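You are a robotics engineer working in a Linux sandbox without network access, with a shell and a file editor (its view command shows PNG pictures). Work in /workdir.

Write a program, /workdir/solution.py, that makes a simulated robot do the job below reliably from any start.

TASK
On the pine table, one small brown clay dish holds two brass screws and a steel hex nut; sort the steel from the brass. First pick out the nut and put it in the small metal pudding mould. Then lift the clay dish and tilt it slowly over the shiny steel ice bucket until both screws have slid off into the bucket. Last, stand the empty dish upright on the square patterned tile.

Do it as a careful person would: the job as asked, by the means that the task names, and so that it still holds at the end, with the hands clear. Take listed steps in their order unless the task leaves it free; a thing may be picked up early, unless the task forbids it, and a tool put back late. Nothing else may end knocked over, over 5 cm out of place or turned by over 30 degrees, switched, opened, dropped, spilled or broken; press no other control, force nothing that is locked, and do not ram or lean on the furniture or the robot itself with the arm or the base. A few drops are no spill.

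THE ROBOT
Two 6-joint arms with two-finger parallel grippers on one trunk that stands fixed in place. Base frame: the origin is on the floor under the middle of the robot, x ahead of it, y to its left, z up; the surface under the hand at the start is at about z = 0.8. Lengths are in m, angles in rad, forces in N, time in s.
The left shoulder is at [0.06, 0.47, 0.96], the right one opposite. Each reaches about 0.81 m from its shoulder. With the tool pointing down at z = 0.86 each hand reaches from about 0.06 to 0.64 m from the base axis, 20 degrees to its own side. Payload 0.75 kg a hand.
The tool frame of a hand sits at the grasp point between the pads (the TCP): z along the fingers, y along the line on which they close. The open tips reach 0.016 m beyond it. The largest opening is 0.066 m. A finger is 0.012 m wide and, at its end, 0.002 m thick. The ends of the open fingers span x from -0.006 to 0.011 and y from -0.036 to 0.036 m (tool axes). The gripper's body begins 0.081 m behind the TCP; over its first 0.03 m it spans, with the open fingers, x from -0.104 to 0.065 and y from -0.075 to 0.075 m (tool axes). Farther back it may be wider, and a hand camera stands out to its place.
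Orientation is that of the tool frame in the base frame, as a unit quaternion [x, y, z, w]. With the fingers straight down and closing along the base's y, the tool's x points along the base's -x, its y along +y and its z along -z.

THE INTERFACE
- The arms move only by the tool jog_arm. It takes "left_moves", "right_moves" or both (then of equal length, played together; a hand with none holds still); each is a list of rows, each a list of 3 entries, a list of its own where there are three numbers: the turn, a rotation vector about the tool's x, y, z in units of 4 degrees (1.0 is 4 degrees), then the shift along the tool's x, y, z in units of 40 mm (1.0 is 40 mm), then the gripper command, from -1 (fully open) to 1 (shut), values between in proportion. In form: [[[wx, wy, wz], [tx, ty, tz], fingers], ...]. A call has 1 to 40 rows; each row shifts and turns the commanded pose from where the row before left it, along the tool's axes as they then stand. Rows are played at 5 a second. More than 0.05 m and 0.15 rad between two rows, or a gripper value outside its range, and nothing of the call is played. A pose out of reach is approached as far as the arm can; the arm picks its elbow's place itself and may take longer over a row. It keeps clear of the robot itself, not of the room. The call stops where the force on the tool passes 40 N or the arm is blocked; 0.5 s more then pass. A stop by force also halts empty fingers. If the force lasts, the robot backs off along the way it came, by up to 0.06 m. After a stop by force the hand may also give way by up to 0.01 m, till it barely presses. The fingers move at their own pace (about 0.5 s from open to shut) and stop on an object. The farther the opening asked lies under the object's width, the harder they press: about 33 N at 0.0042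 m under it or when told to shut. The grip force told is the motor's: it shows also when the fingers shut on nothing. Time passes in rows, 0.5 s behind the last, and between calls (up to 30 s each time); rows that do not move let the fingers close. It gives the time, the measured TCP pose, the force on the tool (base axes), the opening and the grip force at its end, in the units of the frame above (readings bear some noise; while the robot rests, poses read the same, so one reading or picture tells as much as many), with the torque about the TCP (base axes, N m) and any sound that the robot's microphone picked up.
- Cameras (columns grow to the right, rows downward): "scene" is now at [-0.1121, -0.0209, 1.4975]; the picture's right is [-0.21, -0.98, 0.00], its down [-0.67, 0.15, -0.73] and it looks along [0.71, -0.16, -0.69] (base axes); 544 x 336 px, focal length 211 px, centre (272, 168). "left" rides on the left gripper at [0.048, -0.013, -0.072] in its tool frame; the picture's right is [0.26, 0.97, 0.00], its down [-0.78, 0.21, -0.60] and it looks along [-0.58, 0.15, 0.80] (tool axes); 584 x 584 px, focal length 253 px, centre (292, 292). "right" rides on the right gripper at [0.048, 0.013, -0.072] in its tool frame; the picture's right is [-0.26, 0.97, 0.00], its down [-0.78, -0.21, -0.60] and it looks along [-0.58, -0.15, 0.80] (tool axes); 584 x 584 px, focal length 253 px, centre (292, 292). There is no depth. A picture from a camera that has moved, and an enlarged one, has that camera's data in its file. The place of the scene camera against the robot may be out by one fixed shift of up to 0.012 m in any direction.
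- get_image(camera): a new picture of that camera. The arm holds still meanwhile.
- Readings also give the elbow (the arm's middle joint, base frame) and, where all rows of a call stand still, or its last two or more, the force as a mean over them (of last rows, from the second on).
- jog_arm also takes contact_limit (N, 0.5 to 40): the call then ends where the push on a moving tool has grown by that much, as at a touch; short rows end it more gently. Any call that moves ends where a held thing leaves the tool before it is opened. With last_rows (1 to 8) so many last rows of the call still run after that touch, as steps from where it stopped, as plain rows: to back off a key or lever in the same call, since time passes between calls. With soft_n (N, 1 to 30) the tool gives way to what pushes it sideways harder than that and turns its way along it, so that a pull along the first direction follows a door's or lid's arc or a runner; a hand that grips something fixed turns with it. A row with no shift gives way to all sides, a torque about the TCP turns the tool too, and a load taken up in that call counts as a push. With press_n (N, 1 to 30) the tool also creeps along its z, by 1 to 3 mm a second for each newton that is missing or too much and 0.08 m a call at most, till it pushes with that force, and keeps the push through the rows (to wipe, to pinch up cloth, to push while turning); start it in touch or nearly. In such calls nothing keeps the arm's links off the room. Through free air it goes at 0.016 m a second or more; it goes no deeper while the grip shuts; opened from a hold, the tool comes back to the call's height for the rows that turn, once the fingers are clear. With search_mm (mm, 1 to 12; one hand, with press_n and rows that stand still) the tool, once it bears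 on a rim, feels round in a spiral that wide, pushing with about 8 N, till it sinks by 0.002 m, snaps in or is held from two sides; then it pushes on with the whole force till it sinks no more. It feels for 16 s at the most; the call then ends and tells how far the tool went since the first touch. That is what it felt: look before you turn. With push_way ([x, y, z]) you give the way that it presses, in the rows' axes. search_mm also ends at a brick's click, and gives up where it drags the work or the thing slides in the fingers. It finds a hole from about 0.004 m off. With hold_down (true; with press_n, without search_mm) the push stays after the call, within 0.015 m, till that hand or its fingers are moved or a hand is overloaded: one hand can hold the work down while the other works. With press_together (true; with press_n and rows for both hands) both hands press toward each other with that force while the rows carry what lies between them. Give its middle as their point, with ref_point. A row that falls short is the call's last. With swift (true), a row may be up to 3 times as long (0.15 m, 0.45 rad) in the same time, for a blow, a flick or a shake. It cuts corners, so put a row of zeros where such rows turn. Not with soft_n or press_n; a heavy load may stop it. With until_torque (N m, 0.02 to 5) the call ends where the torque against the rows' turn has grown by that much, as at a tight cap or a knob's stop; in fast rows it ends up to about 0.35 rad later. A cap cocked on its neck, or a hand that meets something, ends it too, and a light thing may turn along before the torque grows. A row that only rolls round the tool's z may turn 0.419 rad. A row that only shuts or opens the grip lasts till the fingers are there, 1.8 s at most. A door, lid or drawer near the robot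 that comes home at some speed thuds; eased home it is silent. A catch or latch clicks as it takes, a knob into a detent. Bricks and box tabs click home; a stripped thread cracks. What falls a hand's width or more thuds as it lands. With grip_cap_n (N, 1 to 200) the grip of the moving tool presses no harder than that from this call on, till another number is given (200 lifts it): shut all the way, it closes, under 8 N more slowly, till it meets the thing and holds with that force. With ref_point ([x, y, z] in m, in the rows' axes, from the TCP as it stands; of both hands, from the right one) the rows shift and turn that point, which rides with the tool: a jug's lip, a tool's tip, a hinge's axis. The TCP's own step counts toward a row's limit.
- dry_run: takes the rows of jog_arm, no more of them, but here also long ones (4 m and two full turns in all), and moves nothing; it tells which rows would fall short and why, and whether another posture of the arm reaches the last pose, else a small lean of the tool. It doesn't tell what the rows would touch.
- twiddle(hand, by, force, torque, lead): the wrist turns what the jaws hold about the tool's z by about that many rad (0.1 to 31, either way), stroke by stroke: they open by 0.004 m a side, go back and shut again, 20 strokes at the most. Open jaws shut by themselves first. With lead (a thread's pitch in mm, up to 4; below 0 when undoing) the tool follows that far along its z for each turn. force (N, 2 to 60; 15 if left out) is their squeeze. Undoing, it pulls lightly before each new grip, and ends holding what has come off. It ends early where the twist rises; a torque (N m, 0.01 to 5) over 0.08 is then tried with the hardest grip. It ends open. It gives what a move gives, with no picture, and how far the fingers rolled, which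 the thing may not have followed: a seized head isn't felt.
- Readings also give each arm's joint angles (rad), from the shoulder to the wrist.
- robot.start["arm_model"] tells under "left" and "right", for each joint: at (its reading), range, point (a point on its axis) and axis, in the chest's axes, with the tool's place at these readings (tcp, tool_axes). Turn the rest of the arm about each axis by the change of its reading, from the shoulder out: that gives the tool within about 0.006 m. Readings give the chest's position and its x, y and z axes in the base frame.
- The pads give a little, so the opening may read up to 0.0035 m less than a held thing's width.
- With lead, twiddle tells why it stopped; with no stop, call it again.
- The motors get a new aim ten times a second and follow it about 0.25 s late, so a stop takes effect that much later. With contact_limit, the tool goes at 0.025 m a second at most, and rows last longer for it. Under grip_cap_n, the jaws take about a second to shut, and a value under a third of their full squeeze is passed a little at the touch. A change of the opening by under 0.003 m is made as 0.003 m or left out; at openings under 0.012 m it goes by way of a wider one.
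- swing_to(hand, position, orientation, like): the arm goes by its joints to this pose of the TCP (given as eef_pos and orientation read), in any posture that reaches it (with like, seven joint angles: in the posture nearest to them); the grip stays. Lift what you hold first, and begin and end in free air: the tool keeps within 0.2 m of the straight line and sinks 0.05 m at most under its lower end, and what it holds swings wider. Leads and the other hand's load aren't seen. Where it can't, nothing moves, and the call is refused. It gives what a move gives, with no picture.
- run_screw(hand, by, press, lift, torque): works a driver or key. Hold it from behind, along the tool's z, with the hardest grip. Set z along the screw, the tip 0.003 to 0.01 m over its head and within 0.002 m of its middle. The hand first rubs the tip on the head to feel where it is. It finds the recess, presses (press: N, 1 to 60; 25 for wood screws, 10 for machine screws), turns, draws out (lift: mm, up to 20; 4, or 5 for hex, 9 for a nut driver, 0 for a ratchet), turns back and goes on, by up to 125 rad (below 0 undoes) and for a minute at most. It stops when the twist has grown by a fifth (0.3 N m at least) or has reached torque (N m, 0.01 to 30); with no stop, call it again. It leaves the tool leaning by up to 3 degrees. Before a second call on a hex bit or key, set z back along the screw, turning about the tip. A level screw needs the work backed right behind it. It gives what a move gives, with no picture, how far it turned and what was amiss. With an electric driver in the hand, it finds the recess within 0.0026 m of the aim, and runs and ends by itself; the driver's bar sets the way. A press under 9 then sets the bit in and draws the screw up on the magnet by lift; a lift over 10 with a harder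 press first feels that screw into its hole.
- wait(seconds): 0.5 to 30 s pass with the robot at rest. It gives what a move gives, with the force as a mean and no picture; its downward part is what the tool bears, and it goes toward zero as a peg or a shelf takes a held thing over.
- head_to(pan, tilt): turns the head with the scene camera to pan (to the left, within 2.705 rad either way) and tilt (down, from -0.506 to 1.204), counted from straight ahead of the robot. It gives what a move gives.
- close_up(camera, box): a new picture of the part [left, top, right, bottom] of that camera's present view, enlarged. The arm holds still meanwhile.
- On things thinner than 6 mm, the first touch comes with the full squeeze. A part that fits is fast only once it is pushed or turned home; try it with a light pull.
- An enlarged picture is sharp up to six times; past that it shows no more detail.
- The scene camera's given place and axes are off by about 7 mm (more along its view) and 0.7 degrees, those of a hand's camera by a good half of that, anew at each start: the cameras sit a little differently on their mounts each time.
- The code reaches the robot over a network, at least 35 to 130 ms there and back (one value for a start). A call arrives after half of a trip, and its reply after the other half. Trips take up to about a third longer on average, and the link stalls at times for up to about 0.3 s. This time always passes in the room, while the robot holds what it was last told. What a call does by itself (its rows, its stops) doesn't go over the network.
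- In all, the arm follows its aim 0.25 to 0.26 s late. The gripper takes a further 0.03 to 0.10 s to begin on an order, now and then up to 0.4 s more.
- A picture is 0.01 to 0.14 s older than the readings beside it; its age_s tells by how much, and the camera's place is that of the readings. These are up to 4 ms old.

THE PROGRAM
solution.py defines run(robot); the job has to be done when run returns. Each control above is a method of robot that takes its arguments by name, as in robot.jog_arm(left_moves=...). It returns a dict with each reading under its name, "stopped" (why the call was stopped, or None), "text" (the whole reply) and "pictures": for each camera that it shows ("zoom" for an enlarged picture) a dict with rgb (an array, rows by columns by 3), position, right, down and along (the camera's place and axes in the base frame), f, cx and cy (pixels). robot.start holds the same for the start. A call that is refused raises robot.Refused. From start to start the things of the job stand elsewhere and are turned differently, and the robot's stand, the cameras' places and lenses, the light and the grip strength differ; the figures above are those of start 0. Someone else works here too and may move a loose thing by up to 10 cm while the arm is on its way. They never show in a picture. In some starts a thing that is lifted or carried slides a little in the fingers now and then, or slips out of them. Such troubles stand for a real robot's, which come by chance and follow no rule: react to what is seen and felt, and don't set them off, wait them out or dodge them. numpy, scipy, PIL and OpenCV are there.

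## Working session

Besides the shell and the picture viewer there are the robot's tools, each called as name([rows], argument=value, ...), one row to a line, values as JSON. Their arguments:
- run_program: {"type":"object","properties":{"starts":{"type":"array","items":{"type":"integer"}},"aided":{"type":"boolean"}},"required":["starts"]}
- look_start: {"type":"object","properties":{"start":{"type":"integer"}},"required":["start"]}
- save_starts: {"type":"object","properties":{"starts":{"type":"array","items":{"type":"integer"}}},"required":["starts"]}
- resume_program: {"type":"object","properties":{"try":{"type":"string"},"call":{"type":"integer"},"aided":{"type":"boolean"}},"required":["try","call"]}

Start 0 reads:
clock: 0.0
left_eef_pos: [0.3003, 0.4701, 1.1722]
left_orientation: [0.001, 1.0, 0.0, -0.003]
left_wrist_force: [-0.7, 0.7, -1.3]
left_moment: [-0.02, -0.03, 0.02]
left_finger_gap: 0.066
left_grasp_force: 0.2
left_joint angles: [0.0, -0.321, 0.0, 1.522, 0.0, 1.948, -0.002]
left_elbow: [0.022, 0.47, 1.2631]
right_eef_pos: [0.2966, -0.1948, 1.1753]
right_orientation: [0.0, 1.0, -0.004, -0.003]
right_wrist_force: [-0.4, -0.4, 0.2]
right_moment: [0.0, -0.01, 0.03]
right_finger_gap: 0.066
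right_grasp_force: 0.0
right_joint angles: [0.86, 0.108, 0.0, 1.038, 0.0, 2.005, 0.86]
right_elbow: [0.1201, -0.4, 1.2521]
chest position: [-0.0003, 0.0, 0.9599]
chest axes: [[1.0, 0.0, 0.0], [0.0, 1.0, 0.0], [0.0, 0.0, 1.0]]
head pan, tilt: [-0.216, 0.757]
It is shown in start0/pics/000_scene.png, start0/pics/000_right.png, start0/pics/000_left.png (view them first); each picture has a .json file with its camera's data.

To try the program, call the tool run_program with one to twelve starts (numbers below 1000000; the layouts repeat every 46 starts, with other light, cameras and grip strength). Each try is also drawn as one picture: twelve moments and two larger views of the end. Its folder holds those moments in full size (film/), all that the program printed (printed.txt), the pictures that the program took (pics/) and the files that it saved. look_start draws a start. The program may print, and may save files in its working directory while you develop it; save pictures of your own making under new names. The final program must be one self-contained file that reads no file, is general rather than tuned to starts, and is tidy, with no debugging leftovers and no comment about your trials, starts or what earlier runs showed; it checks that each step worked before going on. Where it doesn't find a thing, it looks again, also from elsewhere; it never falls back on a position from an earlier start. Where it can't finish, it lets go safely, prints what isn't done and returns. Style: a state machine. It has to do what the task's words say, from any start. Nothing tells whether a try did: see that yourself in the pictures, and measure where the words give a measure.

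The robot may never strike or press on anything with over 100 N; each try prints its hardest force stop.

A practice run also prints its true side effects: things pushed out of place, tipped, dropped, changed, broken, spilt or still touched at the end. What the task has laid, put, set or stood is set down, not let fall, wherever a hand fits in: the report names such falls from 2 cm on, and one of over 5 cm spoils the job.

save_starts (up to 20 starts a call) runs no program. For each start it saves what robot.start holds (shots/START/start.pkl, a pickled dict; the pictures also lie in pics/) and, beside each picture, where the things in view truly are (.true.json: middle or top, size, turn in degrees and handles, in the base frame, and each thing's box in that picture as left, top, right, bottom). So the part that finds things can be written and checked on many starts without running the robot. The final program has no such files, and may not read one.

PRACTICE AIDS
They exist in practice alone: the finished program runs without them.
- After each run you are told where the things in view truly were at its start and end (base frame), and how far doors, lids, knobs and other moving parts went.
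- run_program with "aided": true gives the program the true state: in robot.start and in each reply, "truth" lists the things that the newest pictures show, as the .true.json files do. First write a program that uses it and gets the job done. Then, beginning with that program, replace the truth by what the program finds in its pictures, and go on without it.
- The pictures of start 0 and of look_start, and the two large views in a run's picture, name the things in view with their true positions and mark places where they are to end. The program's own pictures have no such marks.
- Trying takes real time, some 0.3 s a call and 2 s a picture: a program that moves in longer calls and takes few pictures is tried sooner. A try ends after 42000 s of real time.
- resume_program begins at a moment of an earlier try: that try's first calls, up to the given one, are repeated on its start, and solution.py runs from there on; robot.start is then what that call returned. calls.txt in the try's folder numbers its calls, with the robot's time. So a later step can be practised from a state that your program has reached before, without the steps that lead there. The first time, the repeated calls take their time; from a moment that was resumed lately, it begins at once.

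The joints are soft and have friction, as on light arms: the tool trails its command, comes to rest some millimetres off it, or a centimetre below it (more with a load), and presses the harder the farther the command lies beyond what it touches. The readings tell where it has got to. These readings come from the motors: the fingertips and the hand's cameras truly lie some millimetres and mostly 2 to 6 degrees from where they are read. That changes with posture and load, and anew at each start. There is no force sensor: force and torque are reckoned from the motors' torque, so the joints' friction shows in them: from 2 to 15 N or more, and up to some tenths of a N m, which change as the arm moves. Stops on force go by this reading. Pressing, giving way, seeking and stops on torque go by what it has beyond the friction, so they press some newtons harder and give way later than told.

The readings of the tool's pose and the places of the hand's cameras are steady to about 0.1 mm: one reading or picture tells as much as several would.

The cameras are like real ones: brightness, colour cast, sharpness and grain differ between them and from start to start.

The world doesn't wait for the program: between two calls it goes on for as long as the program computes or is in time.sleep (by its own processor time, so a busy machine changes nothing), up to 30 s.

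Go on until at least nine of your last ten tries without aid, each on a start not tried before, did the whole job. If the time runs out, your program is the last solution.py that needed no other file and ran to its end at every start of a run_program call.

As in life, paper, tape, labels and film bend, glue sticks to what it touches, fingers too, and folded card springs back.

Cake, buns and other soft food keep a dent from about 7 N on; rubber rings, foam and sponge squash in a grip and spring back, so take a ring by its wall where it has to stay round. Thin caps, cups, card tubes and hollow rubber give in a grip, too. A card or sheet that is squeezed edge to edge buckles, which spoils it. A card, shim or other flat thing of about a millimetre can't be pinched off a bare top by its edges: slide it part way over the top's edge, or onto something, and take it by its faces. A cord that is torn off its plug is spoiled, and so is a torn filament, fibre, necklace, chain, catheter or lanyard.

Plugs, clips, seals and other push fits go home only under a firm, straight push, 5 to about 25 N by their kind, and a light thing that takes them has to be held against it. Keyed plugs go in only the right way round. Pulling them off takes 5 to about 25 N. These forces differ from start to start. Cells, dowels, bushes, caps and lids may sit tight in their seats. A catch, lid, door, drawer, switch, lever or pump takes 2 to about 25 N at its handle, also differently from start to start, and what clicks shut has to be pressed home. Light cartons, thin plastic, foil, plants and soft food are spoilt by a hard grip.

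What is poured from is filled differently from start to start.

```bash
cd /workdir; ls -laR . | head -50; cat start0/pics/*.json; nproc; python3 -V; pip list 2>/dev/null
```

```text
.:
total 16
drwxr-xr-x  4 agent agent 4096 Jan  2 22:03 .
drwxr-xr-x 22 root  root  4096 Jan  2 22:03 ..
drwxr-xr-x  2 agent agent 4096 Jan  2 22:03 pics
drwxr-xr-x  3 agent agent 4096 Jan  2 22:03 start0

./pics:
total 8
drwxr-xr-x 2 agent agent 4096 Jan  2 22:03 .
drwxr-xr-x 4 agent agent 4096 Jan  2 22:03 ..

./start0:
total 12
drwxr-xr-x 3 agent agent 4096 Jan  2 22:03 .
drwxr-xr-x 4 agent agent 4096 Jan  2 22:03 ..
drwxr-xr-x 2 agent agent 4096 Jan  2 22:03 pics

./start0/pics:
total 1392
drwxr-xr-x 2 agent agent   4096 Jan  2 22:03 .
drwxr-xr-x 3 agent agent   4096 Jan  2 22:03 ..
-rw-r--r-- 1 agent agent    198 Jan  1  1970 000_left.json
-rw-r--r-- 1 agent agent 541930 Jan  1  1970 000_left.png
-rw-r--r-- 1 agent agent    198 Jan  1  1970 000_right.json
-rw-r--r-- 1 agent agent 526599 Jan  1  1970 000_right.png
-rw-r--r-- 1 agent agent    201 Jan  1  1970 000_scene.json
-rw-r--r-- 1 agent agent 331066 Jan  1  1970 000_scene.png
{"position": [0.2531, 0.4591, 1.2454], "right": [-0.2557, 0.9667, 0.0042], "down": [0.7802, 0.2037, 0.5914], "along": [0.5709, 0.1545, -0.8064], "f": 252.9, "cx": 292.0, "cy": 292.0, "age_s": 0.038}{"position": [0.25, -0.1795, 1.2475], "right": [0.2549, 0.9669, -0.008], "down": [0.7798, -0.2007, 0.5931], "along": [0.5719, -0.1574, -0.8052], "f": 252.9, "cx": 292.0, "cy": 292.0, "age_s": 0.052}{"position": [-0.1121, -0.0209, 1.4975], "right": [-0.2145, -0.9767, 0.0], "down": [-0.6711, 0.1473, -0.7266], "along": [0.7097, -0.1558, -0.6871], "f": 211.3, "cx": 272.0, "cy": 168.0, "age_s": 0.025}2
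Python 3.13.15
```

View /workdir/start0/pics/000_scene.png

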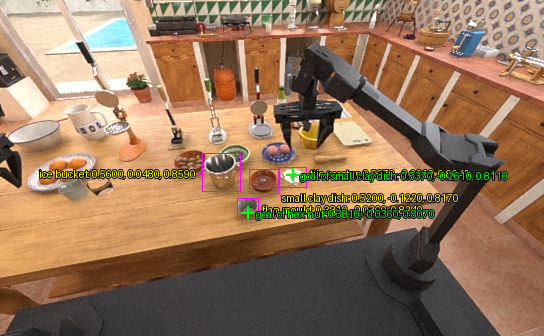

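View /workdir/start0/pics/000_right.png

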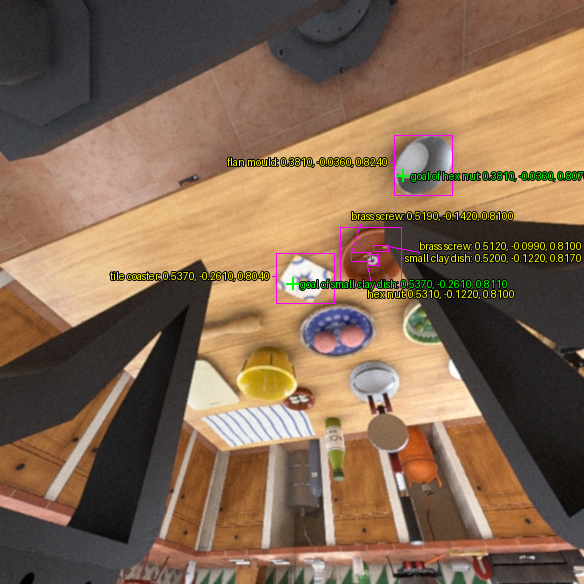

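View /workdir/start0/pics/000_left.png

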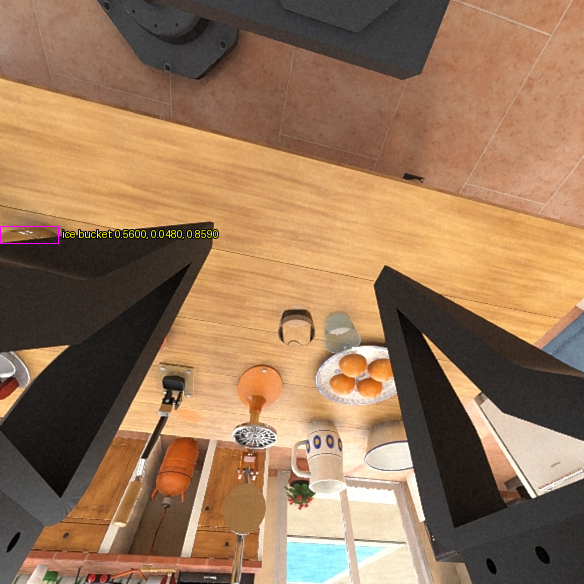

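save_starts(starts=[0,1,2,3,4,5,6,7,8,9,10,11,12,13,14,15,16,17,18,19])

```text
shots/0: start.pkl, pics/000_scene.true.json, pics/000_right.true.json, pics/000_left.true.json
shots/1: start.pkl, pics/000_scene.true.json, pics/000_right.true.json, pics/000_left.true.json
shots/2: start.pkl, pics/000_scene.true.json, pics/000_right.true.json, pics/000_left.true.json
shots/3: start.pkl, pics/000_scene.true.json, pics/000_right.true.json, pics/000_left.true.json
shots/4: start.pkl, pics/000_scene.true.json, pics/000_right.true.json, pics/000_left.true.json
shots/5: start.pkl, pics/000_scene.true.json, pics/000_right.true.json, pics/000_left.true.json
shots/6: start.pkl, pics/000_scene.true.json, pics/000_right.true.json, pics/000_left.true.json
shots/7: start.pkl, pics/000_scene.true.json, pics/000_right.true.json, pics/000_left.true.json
shots/8: start.pkl, pics/000_scene.true.json, pics/000_right.true.json, pics/000_left.true.json
shots/9: start.pkl, pics/000_scene.true.json, pics/000_right.true.json, pics/000_left.true.json
shots/10: start.pkl, pics/000_scene.true.json, pics/000_right.true.json, pics/000_left.true.json
shots/11: start.pkl, pics/000_scene.true.json, pics/000_right.true.json, pics/000_left.true.json
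shots/12: start.pkl, pics/000_scene.true.json, pics/000_right.true.json, pics/000_left.true.json
shots/13: start.pkl, pics/000_scene.true.json, pics/000_right.true.json, pics/000_left.true.json
shots/14: start.pkl, pics/000_scene.true.json, pics/000_right.true.json, pics/000_left.true.json
shots/15: start.pkl, pics/000_scene.true.json, pics/000_right.true.json, pics/000_left.true.json
shots/16: start.pkl, pics/000_scene.true.json, pics/000_right.true.json, pics/000_left.true.json
shots/17: start.pkl, pics/000_scene.true.json, pics/000_right.true.json, pics/000_left.true.json
shots/18: start.pkl, pics/000_scene.true.json, pics/000_right.true.json, pics/000_left.true.json
shots/19: start.pkl, pics/000_scene.true.json, pics/000_right.true.json, pics/000_left.true.json
```

```bash
cd /workdir; ls -la shots/0 shots/0/pics; cat shots/0/pics/*.true.json; python3 -c "
import pickle
d=pickle.load(open('shots/0/start.pkl','rb'))
for k,v in d.items():
    if k=='pictures':
        for c,p in v.items(): print(c,{kk:(vv.shape if hasattr(vv,'shape') else vv) for kk,vv in p.items()})
    else: print(k,repr(v))
"; python3 -c "import cv2,scipy,numpy,PIL;print(cv2.__version__,scipy.__version__,numpy.__version__,PIL.__version__)"; python3 -c "import matplotlib"; python3 -c "import sklearn"; python3 -c "import torch"; which gcc g++ cc; free -g
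```

```text
shots/0:
total 2552
drwxr-xr-x  3 agent agent    4096 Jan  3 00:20 .
drwxr-xr-x 22 agent agent    4096 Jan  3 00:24 ..
drwxr-xr-x  2 agent agent    4096 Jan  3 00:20 pics
-rw-r--r--  1 agent agent 2599443 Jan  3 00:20 start.pkl

shots/0/pics:
total 1468
drwxr-xr-x 2 agent agent   4096 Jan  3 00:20 .
drwxr-xr-x 3 agent agent   4096 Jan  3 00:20 ..
-rw-r--r-- 1 agent agent    198 Jan  1  1970 000_left.json
-rw-r--r-- 1 agent agent 577879 Jan  1  1970 000_left.png
-rw-r--r-- 1 agent agent   1039 Jan  1  1970 000_left.true.json
-rw-r--r-- 1 agent agent    198 Jan  1  1970 000_right.json
-rw-r--r-- 1 agent agent 545197 Jan  1  1970 000_right.png
-rw-r--r-- 1 agent agent   1187 Jan  1  1970 000_right.true.json
-rw-r--r-- 1 agent agent    201 Jan  1  1970 000_scene.json
-rw-r--r-- 1 agent agent 337329 Jan  1  1970 000_scene.png
-rw-r--r-- 1 agent agent   1129 Jan  1  1970 000_scene.true.json
{"time_s": 0.0, "things": [{"name": "hex nut", "centre": [0.531, -0.122, 0.81], "size": [0.02, 0.017, 0.008], "yaw": 93.0, "tilt": 0, "foot_top_z": [0.806, 0.814]}, {"name": "flan mould", "centre": [0.381, -0.036, 0.824], "size": [0.076, 0.076, 0.049], "yaw": 66.0, "tilt": 0, "foot_top_z": [0.8, 0.849]}, {"name": "small clay dish", "centre": [0.52, -0.122, 0.817], "size": [0.12, 0.12, 0.033], "yaw": 90.0, "tilt": 0, "foot_top_z": [0.8, 0.833]}, {"name": "ice bucket", "centre": [0.56, 0.048, 0.859], "size": [0.152, 0.114, 0.118], "yaw": 90.0, "tilt": 0, "foot_top_z": [0.8, 0.918], "box": [0, 226, 58, 243]}, {"name": "brass screw", "centre": [0.512, -0.099, 0.81], "size": [0.04, 0.007, 0.008], "yaw": 89.0, "tilt": 0, "foot_top_z": [0.806, 0.814]}, {"name": "brass screw", "centre": [0.519, -0.142, 0.81], "size": [0.04, 0.007, 0.008], "yaw": 96.0, "tilt": 0, "foot_top_z": [0.806, 0.814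]}, {"name": "tile coaster", "centre": [0.537, -0.261, 0.804], "size": [0.09, 0.09, 0.008], "yaw": 41.0, "tilt": 0, "foot_top_z": [0.8, 0.808]}]}{"time_s": 0.0, "things": [{"name": "hex nut", "centre": [0.531, -0.122, 0.81], "size": [0.02, 0.017, 0.008], "yaw": 93.0, "tilt": 0, "foot_top_z": [0.806, 0.814], "box": [367, 254, 378, 265]}, {"name": "flan mould", "centre": [0.381, -0.036, 0.824], "size": [0.076, 0.076, 0.049], "yaw": 66.0, "tilt": 0, "foot_top_z": [0.8, 0.849], "box": [394, 135, 452, 195]}, {"name": "small clay dish", "centre": [0.52, -0.122, 0.817], "size": [0.12, 0.12, 0.033], "yaw": 90.0, "tilt": 0, "foot_top_z": [0.8, 0.833], "box": [340, 227, 401, 287]}, {"name": "ice bucket", "centre": [0.56, 0.048, 0.859], "size": [0.152, 0.114, 0.118], "yaw": 90.0, "tilt": 0, "foot_top_z": [0.8, 0.918]}, {"name": "brass screw", "centre": [0.512, -0.099, 0.81], "size": [0.04, 0.007, 0.008], "yaw": 89.0, "tilt": 0, "foot_top_z": [0.806, 0.814], "box": [373, 245, 388, 251]}, {"name": "brass screw", "centre": [0.519, -0.142, 0.81], "size": [0.04, 0.007, 0.008], "yaw": 96.0, "tilt": 0, "foot_top_z": [0.806, 0.814], "box": [351, 252, 371, 261]}, {"name": "tile coaster", "centre": [0.537, -0.261, 0.804], "size": [0.09, 0.09, 0.008], "yaw": 41.0, "tilt": 0, "foot_top_z": [0.8, 0.808], "box": [276, 253, 334, 303]}]}{"time_s": 0.0, "things": [{"name": "hex nut", "centre": [0.531, -0.122, 0.81], "size": [0.02, 0.017, 0.008], "yaw": 93.0, "tilt": 0, "foot_top_z": [0.806, 0.814]}, {"name": "flan mould", "centre": [0.381, -0.036, 0.824], "size": [0.076, 0.076, 0.049], "yaw": 66.0, "tilt": 0, "foot_top_z": [0.8, 0.849], "box": [237, 198, 258, 219]}, {"name": "small clay dish", "centre": [0.52, -0.122, 0.817], "size": [0.12, 0.12, 0.033], "yaw": 90.0, "tilt": 0, "foot_top_z": [0.8,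 0.833], "box": [249, 169, 278, 193]}, {"name": "ice bucket", "centre": [0.56, 0.048, 0.859], "size": [0.152, 0.114, 0.118], "yaw": 90.0, "tilt": 0, "foot_top_z": [0.8, 0.918], "box": [202, 153, 240, 191]}, {"name": "brass screw", "centre": [0.512, -0.099, 0.81], "size": [0.04, 0.007, 0.008], "yaw": 89.0, "tilt": 0, "foot_top_z": [0.806, 0.814]}, {"name": "brass screw", "centre": [0.519, -0.142, 0.81], "size": [0.04, 0.007, 0.008], "yaw": 96.0, "tilt": 0, "foot_top_z": [0.806, 0.814]}, {"name": "tile coaster", "centre": [0.537, -0.261, 0.804], "size": [0.09, 0.09, 0.008], "yaw": 41.0, "tilt": 0, "foot_top_z": [0.8, 0.808], "box": [279, 167, 306, 187]}]}stopped None
text 'clock: 0.0\nleft_eef_pos: [0.3003, 0.4701, 1.1722]\nleft_orientation: [0.001, 1.0, 0.0, -0.003]\nleft_wrist_force: [-0.7, 0.7, -1.3]\nleft_moment: [-0.02, -0.03, 0.02]\nleft_finger_gap: 0.066\nleft_grasp_force: 0.2\nleft_joint angles: [0.0, -0.321, 0.0, 1.522, 0.0, 1.948, -0.002]\nleft_elbow: [0.022, 0.47, 1.2631]\nright_eef_pos: [0.2966, -0.1948, 1.1753]\nright_orientation: [0.0, 1.0, -0.004, -0.003]\nright_wrist_force: [-0.4, -0.4, 0.2]\nright_moment: [0.0, -0.01, 0.03]\nright_finger_gap: 0.066\nright_grasp_force: 0.0\nright_joint angles: [0.86, 0.108, 0.0, 1.038, 0.0, 2.005, 0.86]\nright_elbow: [0.1201, -0.4, 1.2521]\nchest position: [-0.0003, 0.0, 0.9599]\nchest axes: [[1.0, 0.0, 0.0], [0.0, 1.0, 0.0], [0.0, 0.0, 1.0]]\nhead pan, tilt: [-0.216, 0.757]'
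clock 0.0
left_eef_pos [0.3003, 0.4701, 1.1722]
left_orientation [0.001, 1.0, 0.0, -0.003]
left_wrist_force [-0.7, 0.7, -1.3]
left_moment [-0.02, -0.03, 0.02]
left_finger_gap 0.066
left_grasp_force 0.2
left_joint angles [0.0, -0.321, 0.0, 1.522, 0.0, 1.948, -0.002]
left_elbow [0.022, 0.47, 1.2631]
right_eef_pos [0.2966, -0.1948, 1.1753]
right_orientation [0.0, 1.0, -0.004, -0.003]
right_wrist_force [-0.4, -0.4, 0.2]
right_moment [0.0, -0.01, 0.03]
right_finger_gap 0.066
right_grasp_force 0.0
right_joint angles [0.86, 0.108, 0.0, 1.038, 0.0, 2.005, 0.86]
right_elbow [0.1201, -0.4, 1.2521]
chest position [-0.0003, 0.0, 0.9599]
chest axes [[1.0, 0.0, 0.0], [0.0, 1.0, 0.0], [0.0, 0.0, 1.0]]
head pan, tilt [-0.216, 0.757]
scene {'position': (3,), 'right': (3,), 'down': (3,), 'along': (3,), 'f': 211.3, 'cx': 272.0, 'cy': 168.0, 'age_s': 0.025, 'rgb': (336, 544, 3)}
right {'position': (3,), 'right': (3,), 'down': (3,), 'along': (3,), 'f': 252.9, 'cx': 292.0, 'cy': 292.0, 'age_s': 0.052, 'rgb': (584, 584, 3)}
left {'position': (3,), 'right': (3,), 'down': (3,), 'along': (3,), 'f': 252.9, 'cx': 292.0, 'cy': 292.0, 'age_s': 0.038, 'rgb': (584, 584, 3)}
arm_model {'left': {'at': [0.00017, -0.32044, 0.0, 1.5214, -0.00087, 1.94849, -0.00192], 'range': [[-3.05433, 3.05433], [-1.81514, 1.22173], [0.0, 0.0], [0.03491, 3.10669], [-3.05433, 3.05433], [-1.8326, 2.19911], [-3.05433, 3.05433]], 'point': [[0.06, 0.47, -0.0481], [0.06, 0.47, 0.0], [0.06, 0.47, 0.0], [0.022, 0.47, 0.3035], [0.2085, 0.47, 0.3758], [0.3017, 0.47, 0.4119], [0.3009, 0.47, 0.3072]], 'axis': [[0.0, 0.0, -1.0], [0.0002, 1.0, 0.0], [0.0, 0.0, 0.0], [0.0002, 1.0, 0.0], [-0.9324, 0.0002, -0.3615], [-0.0001, 1.0, 0.0008], [0.0078, -0.0008, 1.0]], 'slides': [False, False, False, False, False, False, False], 'tcp': [0.3002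, 0.4701, 0.2122], 'tool_axes': [[-1.0, 0.001, 0.007], [0.001, 1.0, 0.0008], [-0.007, 0.0008, -1.0]]}, 'right': {'at': [0.86097, 0.10838, 0.0, 1.03917, -0.00017, 2.00469, 0.86027], 'range': [[-3.05433, 3.05433], [-1.81514, 1.22173], [0.0, 0.0], [0.03491, 3.10669], [-3.05433, 3.05433], [-1.8326, 2.19911], [-3.05433, 3.05433]], 'point': [[0.06, -0.47, -0.048], [0.06, -0.47, 0.0], [0.06, -0.47, 0.0], [0.1197, -0.4005, 0.2918], [0.2386, -0.2622, 0.374], [0.298, -0.193, 0.415], [0.2973, -0.1939, 0.3103]], 'axis': [[0.0, 0.0, 1.0], [-0.7584, 0.6518, 0.0], [0.0, 0.0, 0.0], [-0.7584, 0.6518, 0.0], [0.5942, 0.6915, 0.4108], [-0.7584, 0.6518, -0.0001], [-0.0068, -0.0081, -0.9999]], 'slides': [False, False, False, False, False, False, False], 'tcp': [0.2967, -0.1947, 0.2153], 'tool_axes': [[-1.0, 0.0002, 0.006], [0.0001, 1.0, -0.0081], [-0.006, -0.0081, -0.9999]]}}
4.12.0 1.16.1 2.3.5 12.3.0
               total        used        free      shared  buff/cache   available
Mem:               3           0           3           0           0           3
Swap:              0           0           0Traceback (most recent call last):
  File "<string>", line 1, in <module>
    import matplotlib
ModuleNotFoundError: No module named 'matplotlib'
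Traceback (most recent call last):
  File "<string>", line 1, in <module>
    import sklearn
ModuleNotFoundError: No module named 'sklearn'
Traceback (most recent call last):
  File "<string>", line 1, in <module>
    import torch
ModuleNotFoundError: No module named 'torch'
which: no gcc in (/usr/local/sbin:/usr/local/bin:/usr/sbin:/usr/bin:/sbin:/bin)
which: no g++ in (/usr/local/sbin:/usr/local/bin:/usr/sbin:/usr/bin:/sbin:/bin)
which: no cc in (/usr/local/sbin:/usr/local/bin:/usr/sbin:/usr/bin:/sbin:/bin)
```

```bash
cd /workdir; cat > tab.py <<'E'
import json,pickle,sys,glob,numpy as np
for s in sorted(int(x.split('/')[1]) for x in glob.glob('shots/*')):
    d=pickle.load(open(f'shots/{s}/start.pkl','rb'))
    T=json.load(open(f'shots/{s}/pics/000_scene.true.json'))['things']
    print(s,'L',d['left_eef_pos'],'R',d['right_eef_pos'],'head',d['head pan, tilt'],'chest',d['chest position'], 'f',d['pictures']['scene']['f'],d['pictures']['right']['f'], np.round(d['pictures']['scene']['position'],3))
    for t in T: print('    ',t['name'],t['centre'],t['size'],t['yaw'],t['tilt'],t['foot_top_z'],t.get('box'))
E
python3 tab.py
```

```text
0 L [0.3003, 0.4701, 1.1722] R [0.2966, -0.1948, 1.1753] head [-0.216, 0.757] chest [-0.0003, 0.0, 0.9599] f 211.3 252.9 [-0.112 -0.021  1.498]
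     hex nut [0.531, -0.122, 0.81] [0.02, 0.017, 0.008] 93.0 0 [0.806, 0.814] None
     flan mould [0.381, -0.036, 0.824] [0.076, 0.076, 0.049] 66.0 0 [0.8, 0.849] [237, 198, 258, 219]
     small clay dish [0.52, -0.122, 0.817] [0.12, 0.12, 0.033] 90.0 0 [0.8, 0.833] [249, 169, 278, 193]
     ice bucket [0.56, 0.048, 0.859] [0.152, 0.114, 0.118] 90.0 0 [0.8, 0.918] [202, 153, 240, 191]
     brass screw [0.512, -0.099, 0.81] [0.04, 0.007, 0.008] 89.0 0 [0.806, 0.814] None
     brass screw [0.519, -0.142, 0.81] [0.04, 0.007, 0.008] 96.0 0 [0.806, 0.814] None
     tile coaster [0.537, -0.261, 0.804] [0.09, 0.09, 0.008] 41.0 0 [0.8, 0.808] [279, 167, 306, 187]
1 L [0.2943, 0.1989, 1.175] R [0.3004, -0.47, 1.1571] head [0.262, 0.702] chest [0.0001, 0.0, 0.9602] f 216.1 252.9 [-0.11   0.026  1.503]
     flan mould [0.37, 0.162, 0.824] [0.076, 0.076, 0.049] 179.0 0 [0.8, 0.849] [263, 210, 283, 232]
     small clay dish [0.576, 0.01, 0.817] [0.12, 0.12, 0.033] 90.0 0 [0.8, 0.833] [304, 180, 333, 204]
     ice bucket [0.604, 0.222, 0.859] [0.152, 0.114, 0.118] -2.0 0 [0.8, 0.918] [258, 155, 287, 190]
     tile coaster [0.517, -0.137, 0.804] [0.09, 0.09, 0.008] 55.0 0 [0.8, 0.808] [338, 199, 369, 224]
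2 L [0.3001, 0.4703, 1.172] R [0.3029, -0.1834, 1.1755] head [-0.056, 0.714] chest [-0.0, -0.0, 0.96] f 249.1 252.9 [-0.108 -0.006  1.502]
     hex nut [0.531, -0.077, 0.81] [0.02, 0.017, 0.008] 93.0 0 [0.806, 0.814] None
     flan mould [0.38, 0.095, 0.824] [0.076, 0.076, 0.049] -55.0 0 [0.8, 0.849] [221, 213, 245, 238]
     small clay dish [0.52, -0.077, 0.817] [0.12, 0.12, 0.033] 90.0 0 [0.8, 0.833] [266, 181, 299, 209]
     ice bucket [0.56, 0.093, 0.859] [0.152, 0.114, 0.118] 90.0 0 [0.8, 0.918] [214, 158, 257, 200]
     brass screw [0.519, -0.097, 0.81] [0.04, 0.007, 0.008] 96.0 0 [0.806, 0.814] None
     tile coaster [0.492, -0.223, 0.804] [0.09, 0.09, 0.008] -91.0 0 [0.8, 0.808] [309, 192, 337, 212]
3 L [0.3076, 0.177, 1.1746] R [0.3, -0.4696, 1.1575] head [0.052, 0.834] chest [0.0, -0.0, 0.9599] f 217.0 252.9 [-0.115  0.005  1.49 ]
     hex nut [0.47, 0.06, 0.81] [0.02, 0.017, 0.008] 93.0 0 [0.806, 0.814] None
     flan mould [0.352, 0.351, 0.824] [0.076, 0.076, 0.049] -121.0 0 [0.8, 0.849] [175, 180, 196, 201]
     small clay dish [0.459, 0.06, 0.817] [0.12, 0.12, 0.033] 90.0 0 [0.8, 0.833] [250, 161, 280, 186]
     ice bucket [0.499, 0.23, 0.859] [0.152, 0.114, 0.118] 90.0 0 [0.8, 0.918] [204, 137, 242, 176]
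     brass screw [0.451, 0.083, 0.81] [0.04, 0.007, 0.008] 89.0 0 [0.806, 0.814] None
     tile coaster [0.418, -0.206, 0.804] [0.09, 0.09, 0.008] -166.0 0 [0.8, 0.808] [317, 176, 347, 198]
4 L [0.3072, 0.2851, 1.1758] R [0.3003, -0.4701, 1.1574] head [0.463, 0.628] chest [-0.0002, 0.0, 0.9602] f 222.4 252.9 [-0.114  0.046  1.51 ]
     flan mould [0.351, 0.313, 0.824] [0.076, 0.076, 0.049] 2.0 0 [0.8, 0.849] [252, 215, 272, 237]
     small clay dish [0.52, 0.172, 0.817] [0.12, 0.12, 0.033] 90.0 0 [0.8, 0.833] [296, 198, 326, 224]
     ice bucket [0.556, 0.354, 0.859] [0.152, 0.114, 0.118] -99.0 0 [0.8, 0.918] [261, 166, 291, 202]
     brass screw [0.512, 0.195, 0.81] [0.04, 0.007, 0.008] 89.0 0 [0.806, 0.814] None
     tile coaster [0.43, 0.021, 0.804] [0.09, 0.09, 0.008] 62.0 0 [0.8, 0.808] [325, 230, 360, 260]
5 L [0.2743, 0.2248, 1.1752] R [0.2997, -0.4703, 1.1579] head [0.34, 0.749] chest [0.0, 0.0, 0.9602] f 218.0 252.9 [-0.115  0.033  1.498]
     hex nut [0.531, 0.086, 0.81] [0.02, 0.017, 0.008] 93.0 0 [0.806, 0.814] None
     flan mould [0.34, 0.225, 0.824] [0.076, 0.076, 0.049] -163.0 0 [0.8, 0.849] [253, 199, 274, 220]
     small clay dish [0.52, 0.086, 0.817] [0.12, 0.12, 0.033] 90.0 0 [0.8, 0.833] [295, 175, 325, 200]
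     ice bucket [0.567, 0.37, 0.859] [0.152, 0.114, 0.118] 88.0 0 [0.8, 0.918] [235, 139, 267, 175]
     brass screw [0.512, 0.109, 0.81] [0.04, 0.007, 0.008] 89.0 0 [0.806, 0.814] None
     tile coaster [0.455, -0.113, 0.804] [0.09, 0.09, 0.008] -45.0 0 [0.8, 0.808] [341, 202, 375, 229]
6 L [0.2996, 0.4705, 1.1727] R [0.2645, -0.1201, 1.1747] head [0.099, 0.895] chest [-0.0, -0.0002, 0.9599] f 259.9 252.9 [-0.119  0.009  1.485]
     hex nut [0.477, -0.09, 0.81] [0.02, 0.017, 0.008] 93.0 0 [0.806, 0.814] None
     flan mould [0.342, 0.111, 0.824] [0.076, 0.076, 0.049] -113.0 0 [0.8, 0.849] [245, 168, 270, 193]
     small clay dish [0.466, -0.09, 0.817] [0.12, 0.12, 0.033] 90.0 0 [0.8, 0.833] [304, 142, 341, 173]
     ice bucket [0.506, 0.08, 0.859] [0.152, 0.114, 0.118] 90.0 0 [0.8, 0.918] [250, 112, 296, 159]
     brass screw [0.458, -0.067, 0.81] [0.04, 0.007, 0.008] 89.0 0 [0.806, 0.814] None
     brass screw [0.465, -0.11, 0.81] [0.04, 0.007, 0.008] 96.0 0 [0.806, 0.814] None
     tile coaster [0.444, -0.215, 0.804] [0.09, 0.09, 0.008] 177.0 0 [0.8, 0.808] [345, 157, 375, 181]
7 L [0.2567, 0.1365, 1.1748] R [0.27, -0.1062, 1.1745] head [0.141, 0.686] chest [-0.0001, 0.0001, 0.96] f 222.7 252.9 [-0.107  0.014  1.505]
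     hex nut [0.531, -0.036, 0.81] [0.02, 0.017, 0.008] 93.0 0 [0.806, 0.814] None
     flan mould [0.342, 0.244, 0.824] [0.076, 0.076, 0.049] -40.0 0 [0.8, 0.849] [211, 213, 232, 236]
     small clay dish [0.52, -0.037, 0.817] [0.12, 0.12, 0.033] 90.0 0 [0.8, 0.833] [287, 186, 318, 211]
     ice bucket [0.56, 0.133, 0.859] [0.152, 0.114, 0.118] 90.0 0 [0.8, 0.918] [244, 160, 281, 198]
     brass screw [0.512, -0.014, 0.81] [0.04, 0.007, 0.008] 89.0 0 [0.806, 0.814] None
     brass screw [0.519, -0.057, 0.81] [0.04, 0.007, 0.008] 96.0 0 [0.806, 0.814] None
     tile coaster [0.486, -0.309, 0.804] [0.09, 0.09, 0.008] 108.0 0 [0.8, 0.808] [355, 204, 388, 227]
8 L [0.2974, 0.1935, 1.175] R [0.2716, -0.104, 1.1741] head [0.0, 0.723] chest [-0.0001, -0.0001, 0.96] f 237.9 252.9 [-0.108  0.     1.501]
     hex nut [0.531, 0.023, 0.81] [0.02, 0.017, 0.008] 93.0 0 [0.806, 0.814] None
     flan mould [0.369, 0.179, 0.824] [0.076, 0.076, 0.049] -41.0 0 [0.8, 0.849] [204, 216, 228, 240]
     small clay dish [0.52, 0.023, 0.817] [0.12, 0.12, 0.033] 90.0 0 [0.8, 0.833] [248, 183, 281, 210]
     ice bucket [0.56, 0.193, 0.859] [0.152, 0.114, 0.118] 90.0 0 [0.8, 0.918] [198, 160, 239, 201]
     brass screw [0.519, 0.003, 0.81] [0.04, 0.007, 0.008] 96.0 0 [0.806, 0.814] None
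     tile coaster [0.404, -0.169, 0.804] [0.09, 0.09, 0.008] 78.0 0 [0.8, 0.808] [305, 211, 332, 236]
9 L [0.2577, 0.1347, 1.1753] R [0.3003, -0.4702, 1.1579] head [-0.124, 0.787] chest [0.0001, -0.0001, 0.96] f 256.8 252.9 [-0.112 -0.012  1.495]
     hex nut [0.531, 0.016, 0.81] [0.02, 0.017, 0.008] 93.0 0 [0.806, 0.814] None
     flan mould [0.4, 0.151, 0.824] [0.076, 0.076, 0.049] -81.0 0 [0.8, 0.849] [184, 189, 209, 214]
     small clay dish [0.52, 0.016, 0.817] [0.12, 0.12, 0.033] 90.0 0 [0.8, 0.833] [222, 158, 257, 187]
     ice bucket [0.559, 0.204, 0.859] [0.152, 0.114, 0.118] 82.0 0 [0.8, 0.918] [158, 137, 204, 182]
     brass screw [0.512, 0.039, 0.81] [0.04, 0.007, 0.008] 89.0 0 [0.806, 0.814] None
     brass screw [0.519, -0.004, 0.81] [0.04, 0.007, 0.008] 96.0 0 [0.806, 0.814] None
     tile coaster [0.524, -0.172, 0.804] [0.09, 0.09, 0.008] 7.0 0 [0.8, 0.808] [277, 159, 307, 181]
10 L [0.2931, 0.2994, 1.1757] R [0.3004, -0.4702, 1.158] head [0.264, 0.876] chest [-0.0, 0.0001, 0.9599] f 233.6 252.9 [-0.12   0.023  1.486]
     flan mould [0.385, 0.245, 0.824] [0.076, 0.076, 0.049] -110.0 0 [0.8, 0.849] [239, 158, 260, 179]
     small clay dish [0.52, 0.104, 0.817] [0.12, 0.12, 0.033] 90.0 0 [0.8, 0.833] [279, 139, 310, 165]
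     ice bucket [0.556, 0.319, 0.859] [0.152, 0.114, 0.118] -82.0 0 [0.8, 0.918] [226, 108, 264, 147]
     tile coaster [0.455, -0.023, 0.804] [0.09, 0.09, 0.008] -99.0 0 [0.8, 0.808] [309, 161, 339, 186]
11 L [0.2943, 0.1985, 1.1755] R [0.3003, -0.4698, 1.1575] head [0.476, 0.635] chest [0.0001, -0.0001, 0.96] f 208.4 252.9 [-0.115  0.048  1.51 ]
     hex nut [0.531, 0.088, 0.81] [0.02, 0.017, 0.008] 93.0 0 [0.806, 0.814] None
     flan mould [0.406, 0.221, 0.824] [0.076, 0.076, 0.049] 177.0 0 [0.8, 0.849] [287, 212, 306, 232]
     small clay dish [0.52, 0.088, 0.817] [0.12, 0.12, 0.033] 90.0 0 [0.8, 0.833] [321, 203, 352, 229]
     ice bucket [0.56, 0.258, 0.859] [0.152, 0.114, 0.118] 90.0 0 [0.8, 0.918] [286, 172, 320, 207]
     brass screw [0.512, 0.111, 0.81] [0.04, 0.007, 0.008] 89.0 0 [0.806, 0.814] None
     brass screw [0.519, 0.068, 0.81] [0.04, 0.007, 0.008] 96.0 0 [0.806, 0.814] None
     tile coaster [0.428, -0.061, 0.804] [0.09, 0.09, 0.008] -162.0 0 [0.8, 0.808] [355, 238, 386, 264]
12 L [0.2578, 0.1346, 1.1756] R [0.2741, -0.0967, 1.1742] head [0.155, 0.841] chest [-0.0, -0.0, 0.9601] f 275.3 252.9 [-0.116  0.014  1.49 ]
     hex nut [0.494, 0.01, 0.81] [0.02, 0.017, 0.008] 93.0 0 [0.806, 0.814] None
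     flan mould [0.367, 0.209, 0.824] [0.076, 0.076, 0.049] 84.0 0 [0.8, 0.849] [221, 174, 247, 201]
     small clay dish [0.483, 0.01, 0.817] [0.12, 0.12, 0.033] 90.0 0 [0.8, 0.833] [285, 153, 323, 185]
     ice bucket [0.523, 0.18, 0.859] [0.152, 0.114, 0.118] 90.0 0 [0.8, 0.918] [229, 119, 277, 168]
     brass screw [0.482, -0.01, 0.81] [0.04, 0.007, 0.008] 96.0 0 [0.806, 0.814] None
     tile coaster [0.391, -0.185, 0.804] [0.09, 0.09, 0.008] -15.0 0 [0.8, 0.808] [348, 187, 384, 220]
13 L [0.2619, 0.1253, 1.174] R [0.2739, -0.0979, 1.1741] head [0.087, 0.67] chest [0.0001, 0.0002, 0.9601] f 207.9 252.9 [-0.106  0.009  1.506]
     hex nut [0.581, -0.017, 0.81] [0.02, 0.017, 0.008] 93.0 0 [0.806, 0.814] None
     flan mould [0.449, 0.003, 0.824] [0.076, 0.076, 0.049] -93.0 0 [0.8, 0.849] [275, 203, 293, 223]
     small clay dish [0.57, -0.017, 0.817] [0.12, 0.12, 0.033] 90.0 0 [0.8, 0.833] [276, 183, 302, 205]
     ice bucket [0.61, 0.153, 0.859] [0.152, 0.114, 0.118] 90.0 0 [0.8, 0.918] [236, 161, 269, 195]
     brass screw [0.562, 0.006, 0.81] [0.04, 0.007, 0.008] 89.0 0 [0.806, 0.814] None
     brass screw [0.569, -0.037, 0.81] [0.04, 0.007, 0.008] 96.0 0 [0.806, 0.814] None
     tile coaster [0.459, -0.197, 0.804] [0.09, 0.09, 0.008] 172.0 0 [0.8, 0.808] [320, 208, 343, 229]
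14 L [0.3003, 0.4704, 1.1708] R [0.2797, -0.2171, 1.1758] head [0.021, 0.962] chest [0.0001, 0.0, 0.9598] f 232.1 252.9 [-0.124  0.002  1.479]
     hex nut [0.455, -0.09, 0.81] [0.02, 0.017, 0.008] 93.0 0 [0.806, 0.814] None
     flan mould [0.369, 0.045, 0.824] [0.076, 0.076, 0.049] -173.0 0 [0.8, 0.849] [252, 151, 275, 174]
     small clay dish [0.444, -0.09, 0.817] [0.12, 0.12, 0.033] 90.0 0 [0.8, 0.833] [285, 134, 318, 163]
     ice bucket [0.484, 0.08, 0.859] [0.152, 0.114, 0.118] 90.0 0 [0.8, 0.918] [233, 108, 276, 152]
     brass screw [0.436, -0.067, 0.81] [0.04, 0.007, 0.008] 89.0 0 [0.806, 0.814] None
     brass screw [0.443, -0.11, 0.81] [0.04, 0.007, 0.008] 96.0 0 [0.806, 0.814] None
     tile coaster [0.398, -0.297, 0.804] [0.09, 0.09, 0.008] 127.0 0 [0.8, 0.808] [341, 149, 376, 177]
15 L [0.3003, 0.4705, 1.1731] R [0.3009, -0.1876, 1.1747] head [0.101, 0.684] chest [-0.0, 0.0001, 0.9598] f 253.2 252.9 [-0.106  0.01   1.505]
     hex nut [0.531, -0.078, 0.81] [0.02, 0.017, 0.008] 93.0 0 [0.806, 0.814] None
     flan mould [0.371, 0.12, 0.824] [0.076, 0.076, 0.049] -116.0 0 [0.8, 0.849] [236, 224, 260, 250]
     small clay dish [0.52, -0.078, 0.817] [0.12, 0.12, 0.033] 90.0 0 [0.8, 0.833] [293, 194, 328, 223]
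     ice bucket [0.56, 0.092, 0.859] [0.152, 0.114, 0.118] 90.0 0 [0.8, 0.918] [243, 166, 286, 209]
     brass screw [0.519, -0.098, 0.81] [0.04, 0.007, 0.008] 96.0 0 [0.806, 0.814] None
     tile coaster [0.487, -0.26, 0.804] [0.09, 0.09, 0.008] -105.0 0 [0.8, 0.808] [348, 210, 377, 237]
16 L [0.2999, 0.4706, 1.1722] R [0.2562, -0.1372, 1.1752] head [-0.267, 0.728] chest [-0.0001, 0.0002, 0.9602] f 232.2 252.9 [-0.112 -0.026  1.5  ]
     hex nut [0.531, -0.056, 0.81] [0.02, 0.017, 0.008] 93.0 0 [0.806, 0.814] None
     flan mould [0.392, 0.243, 0.824] [0.076, 0.076, 0.049] 79.0 0 [0.8, 0.849] [140, 222, 165, 247]
     small clay dish [0.52, -0.057, 0.817] [0.12, 0.12, 0.033] 90.0 0 [0.8, 0.833] [222, 178, 253, 204]
     ice bucket [0.56, 0.113, 0.859] [0.152, 0.114, 0.118] 90.0 0 [0.8, 0.918] [168, 163, 210, 204]
     brass screw [0.512, -0.034, 0.81] [0.04, 0.007, 0.008] 89.0 0 [0.806, 0.814] None
     brass screw [0.519, -0.077, 0.81] [0.04, 0.007, 0.008] 96.0 0 [0.806, 0.814] None
     tile coaster [0.544, -0.234, 0.804] [0.09, 0.09, 0.008] -142.0 0 [0.8, 0.808] [264, 171, 293, 192]
17 L [0.2656, 0.1173, 1.1755] R [0.26, -0.1286, 1.1749] head [-0.204, 0.764] chest [-0.0001, -0.0001, 0.96] f 227.4 252.9 [-0.112 -0.02   1.497]
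     hex nut [0.531, -0.02, 0.81] [0.02, 0.017, 0.008] 93.0 0 [0.806, 0.814] None
     flan mould [0.388, 0.147, 0.824] [0.076, 0.076, 0.049] 133.0 0 [0.8, 0.849] [184, 205, 206, 229]
     small clay dish [0.52, -0.02, 0.817] [0.12, 0.12, 0.033] 90.0 0 [0.8, 0.833] [225, 172, 256, 198]
     ice bucket [0.56, 0.15, 0.859] [0.152, 0.114, 0.118] 90.0 0 [0.8, 0.918] [172, 155, 214, 195]
     brass screw [0.512, 0.003, 0.81] [0.04, 0.007, 0.008] 89.0 0 [0.806, 0.814] None
     brass screw [0.519, -0.04, 0.81] [0.04, 0.007, 0.008] 96.0 0 [0.806, 0.814] None
     tile coaster [0.503, -0.294, 0.804] [0.09, 0.09, 0.008] 94.0 0 [0.8, 0.808] [293, 171, 321, 191]
18 L [0.256, 0.137, 1.1748] R [0.3, -0.4699, 1.1577] head [-0.079, 0.962] chest [0.0001, -0.0, 0.96] f 214.4 252.9 [-0.124 -0.006  1.479]
     hex nut [0.531, 0.041, 0.81] [0.02, 0.017, 0.008] 93.0 0 [0.806, 0.814] None
     flan mould [0.354, 0.134, 0.824] [0.076, 0.076, 0.049] -108.0 0 [0.8, 0.849] [215, 157, 236, 178]
     small clay dish [0.52, 0.041, 0.817] [0.12, 0.12, 0.033] 90.0 0 [0.8, 0.833] [236, 124, 266, 148]
     ice bucket [0.56, 0.211, 0.859] [0.152, 0.114, 0.118] 90.0 0 [0.8, 0.918] [187, 103, 226, 142]
     brass screw [0.512, 0.064, 0.81] [0.04, 0.007, 0.008] 89.0 0 [0.806, 0.814] None
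     tile coaster [0.378, -0.099, 0.804] [0.09, 0.09, 0.008] 76.0 0 [0.8, 0.808] [275, 152, 301, 174]
19 L [0.2964, 0.1955, 1.1749] R [0.271, -0.1044, 1.1744] head [-0.058, 0.848] chest [-0.0001, -0.0, 0.96] f 250.9 252.9 [-0.116 -0.005  1.489]
     hex nut [0.531, 0.011, 0.81] [0.02, 0.017, 0.008] 93.0 0 [0.806, 0.814] None
     flan mould [0.419, 0.242, 0.824] [0.076, 0.076, 0.049] 50.0 0 [0.8, 0.849] [170, 174, 194, 198]
     small clay dish [0.52, 0.011, 0.817] [0.12, 0.12, 0.033] 90.0 0 [0.8, 0.833] [236, 149, 270, 177]
     ice bucket [0.56, 0.181, 0.859] [0.152, 0.114, 0.118] 90.0 0 [0.8, 0.918] [181, 125, 226, 169]
     brass screw [0.519, -0.009, 0.81] [0.04, 0.007, 0.008] 96.0 0 [0.806, 0.814] None
     tile coaster [0.42, -0.164, 0.804] [0.09, 0.09, 0.008] -60.0 0 [0.8, 0.808] [287, 171, 323, 199]
```

```bash
cd /workdir; mkdir -p v; cat > mont.py <<'E'
import cv2,numpy as np,sys
def mont(files,out,cols,scale=1.0):
    ims=[cv2.imread(f) for f in files]
    ims=[cv2.resize(i,None,fx=scale,fy=scale,interpolation=cv2.INTER_AREA if scale<1 else cv2.INTER_CUBIC) for i in ims]
    h=max(i.shape[0] for i in ims);w=max(i.shape[1] for i in ims)
    rows=(len(ims)+cols-1)//cols
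    M=np.zeros((rows*h,cols*w,3),np.uint8)
    for k,i in enumerate(ims):
        r,c=divmod(k,cols);M[r*h:r*h+i.shape[0],c*w:c*w+i.shape[1]]=i
        cv2.putText(M,'/'.join(files[k].split('/')[-3:]).replace('pics/',''),(c*w+3,r*h+14),0,0.45,(0,255,255),1)
    cv2.imwrite(out,M)
if __name__=='__main__':
    mont(sys.argv[4:],sys.argv[1],int(sys.argv[2]),float(sys.argv[3]))
E
python3 mont.py v/a.png 3 1 $(for i in 0 1 2 3 4 5 6 7 8 9 10 11; do echo shots/$i/pics/000_scene.png; done)
```

```text
(no output)
```

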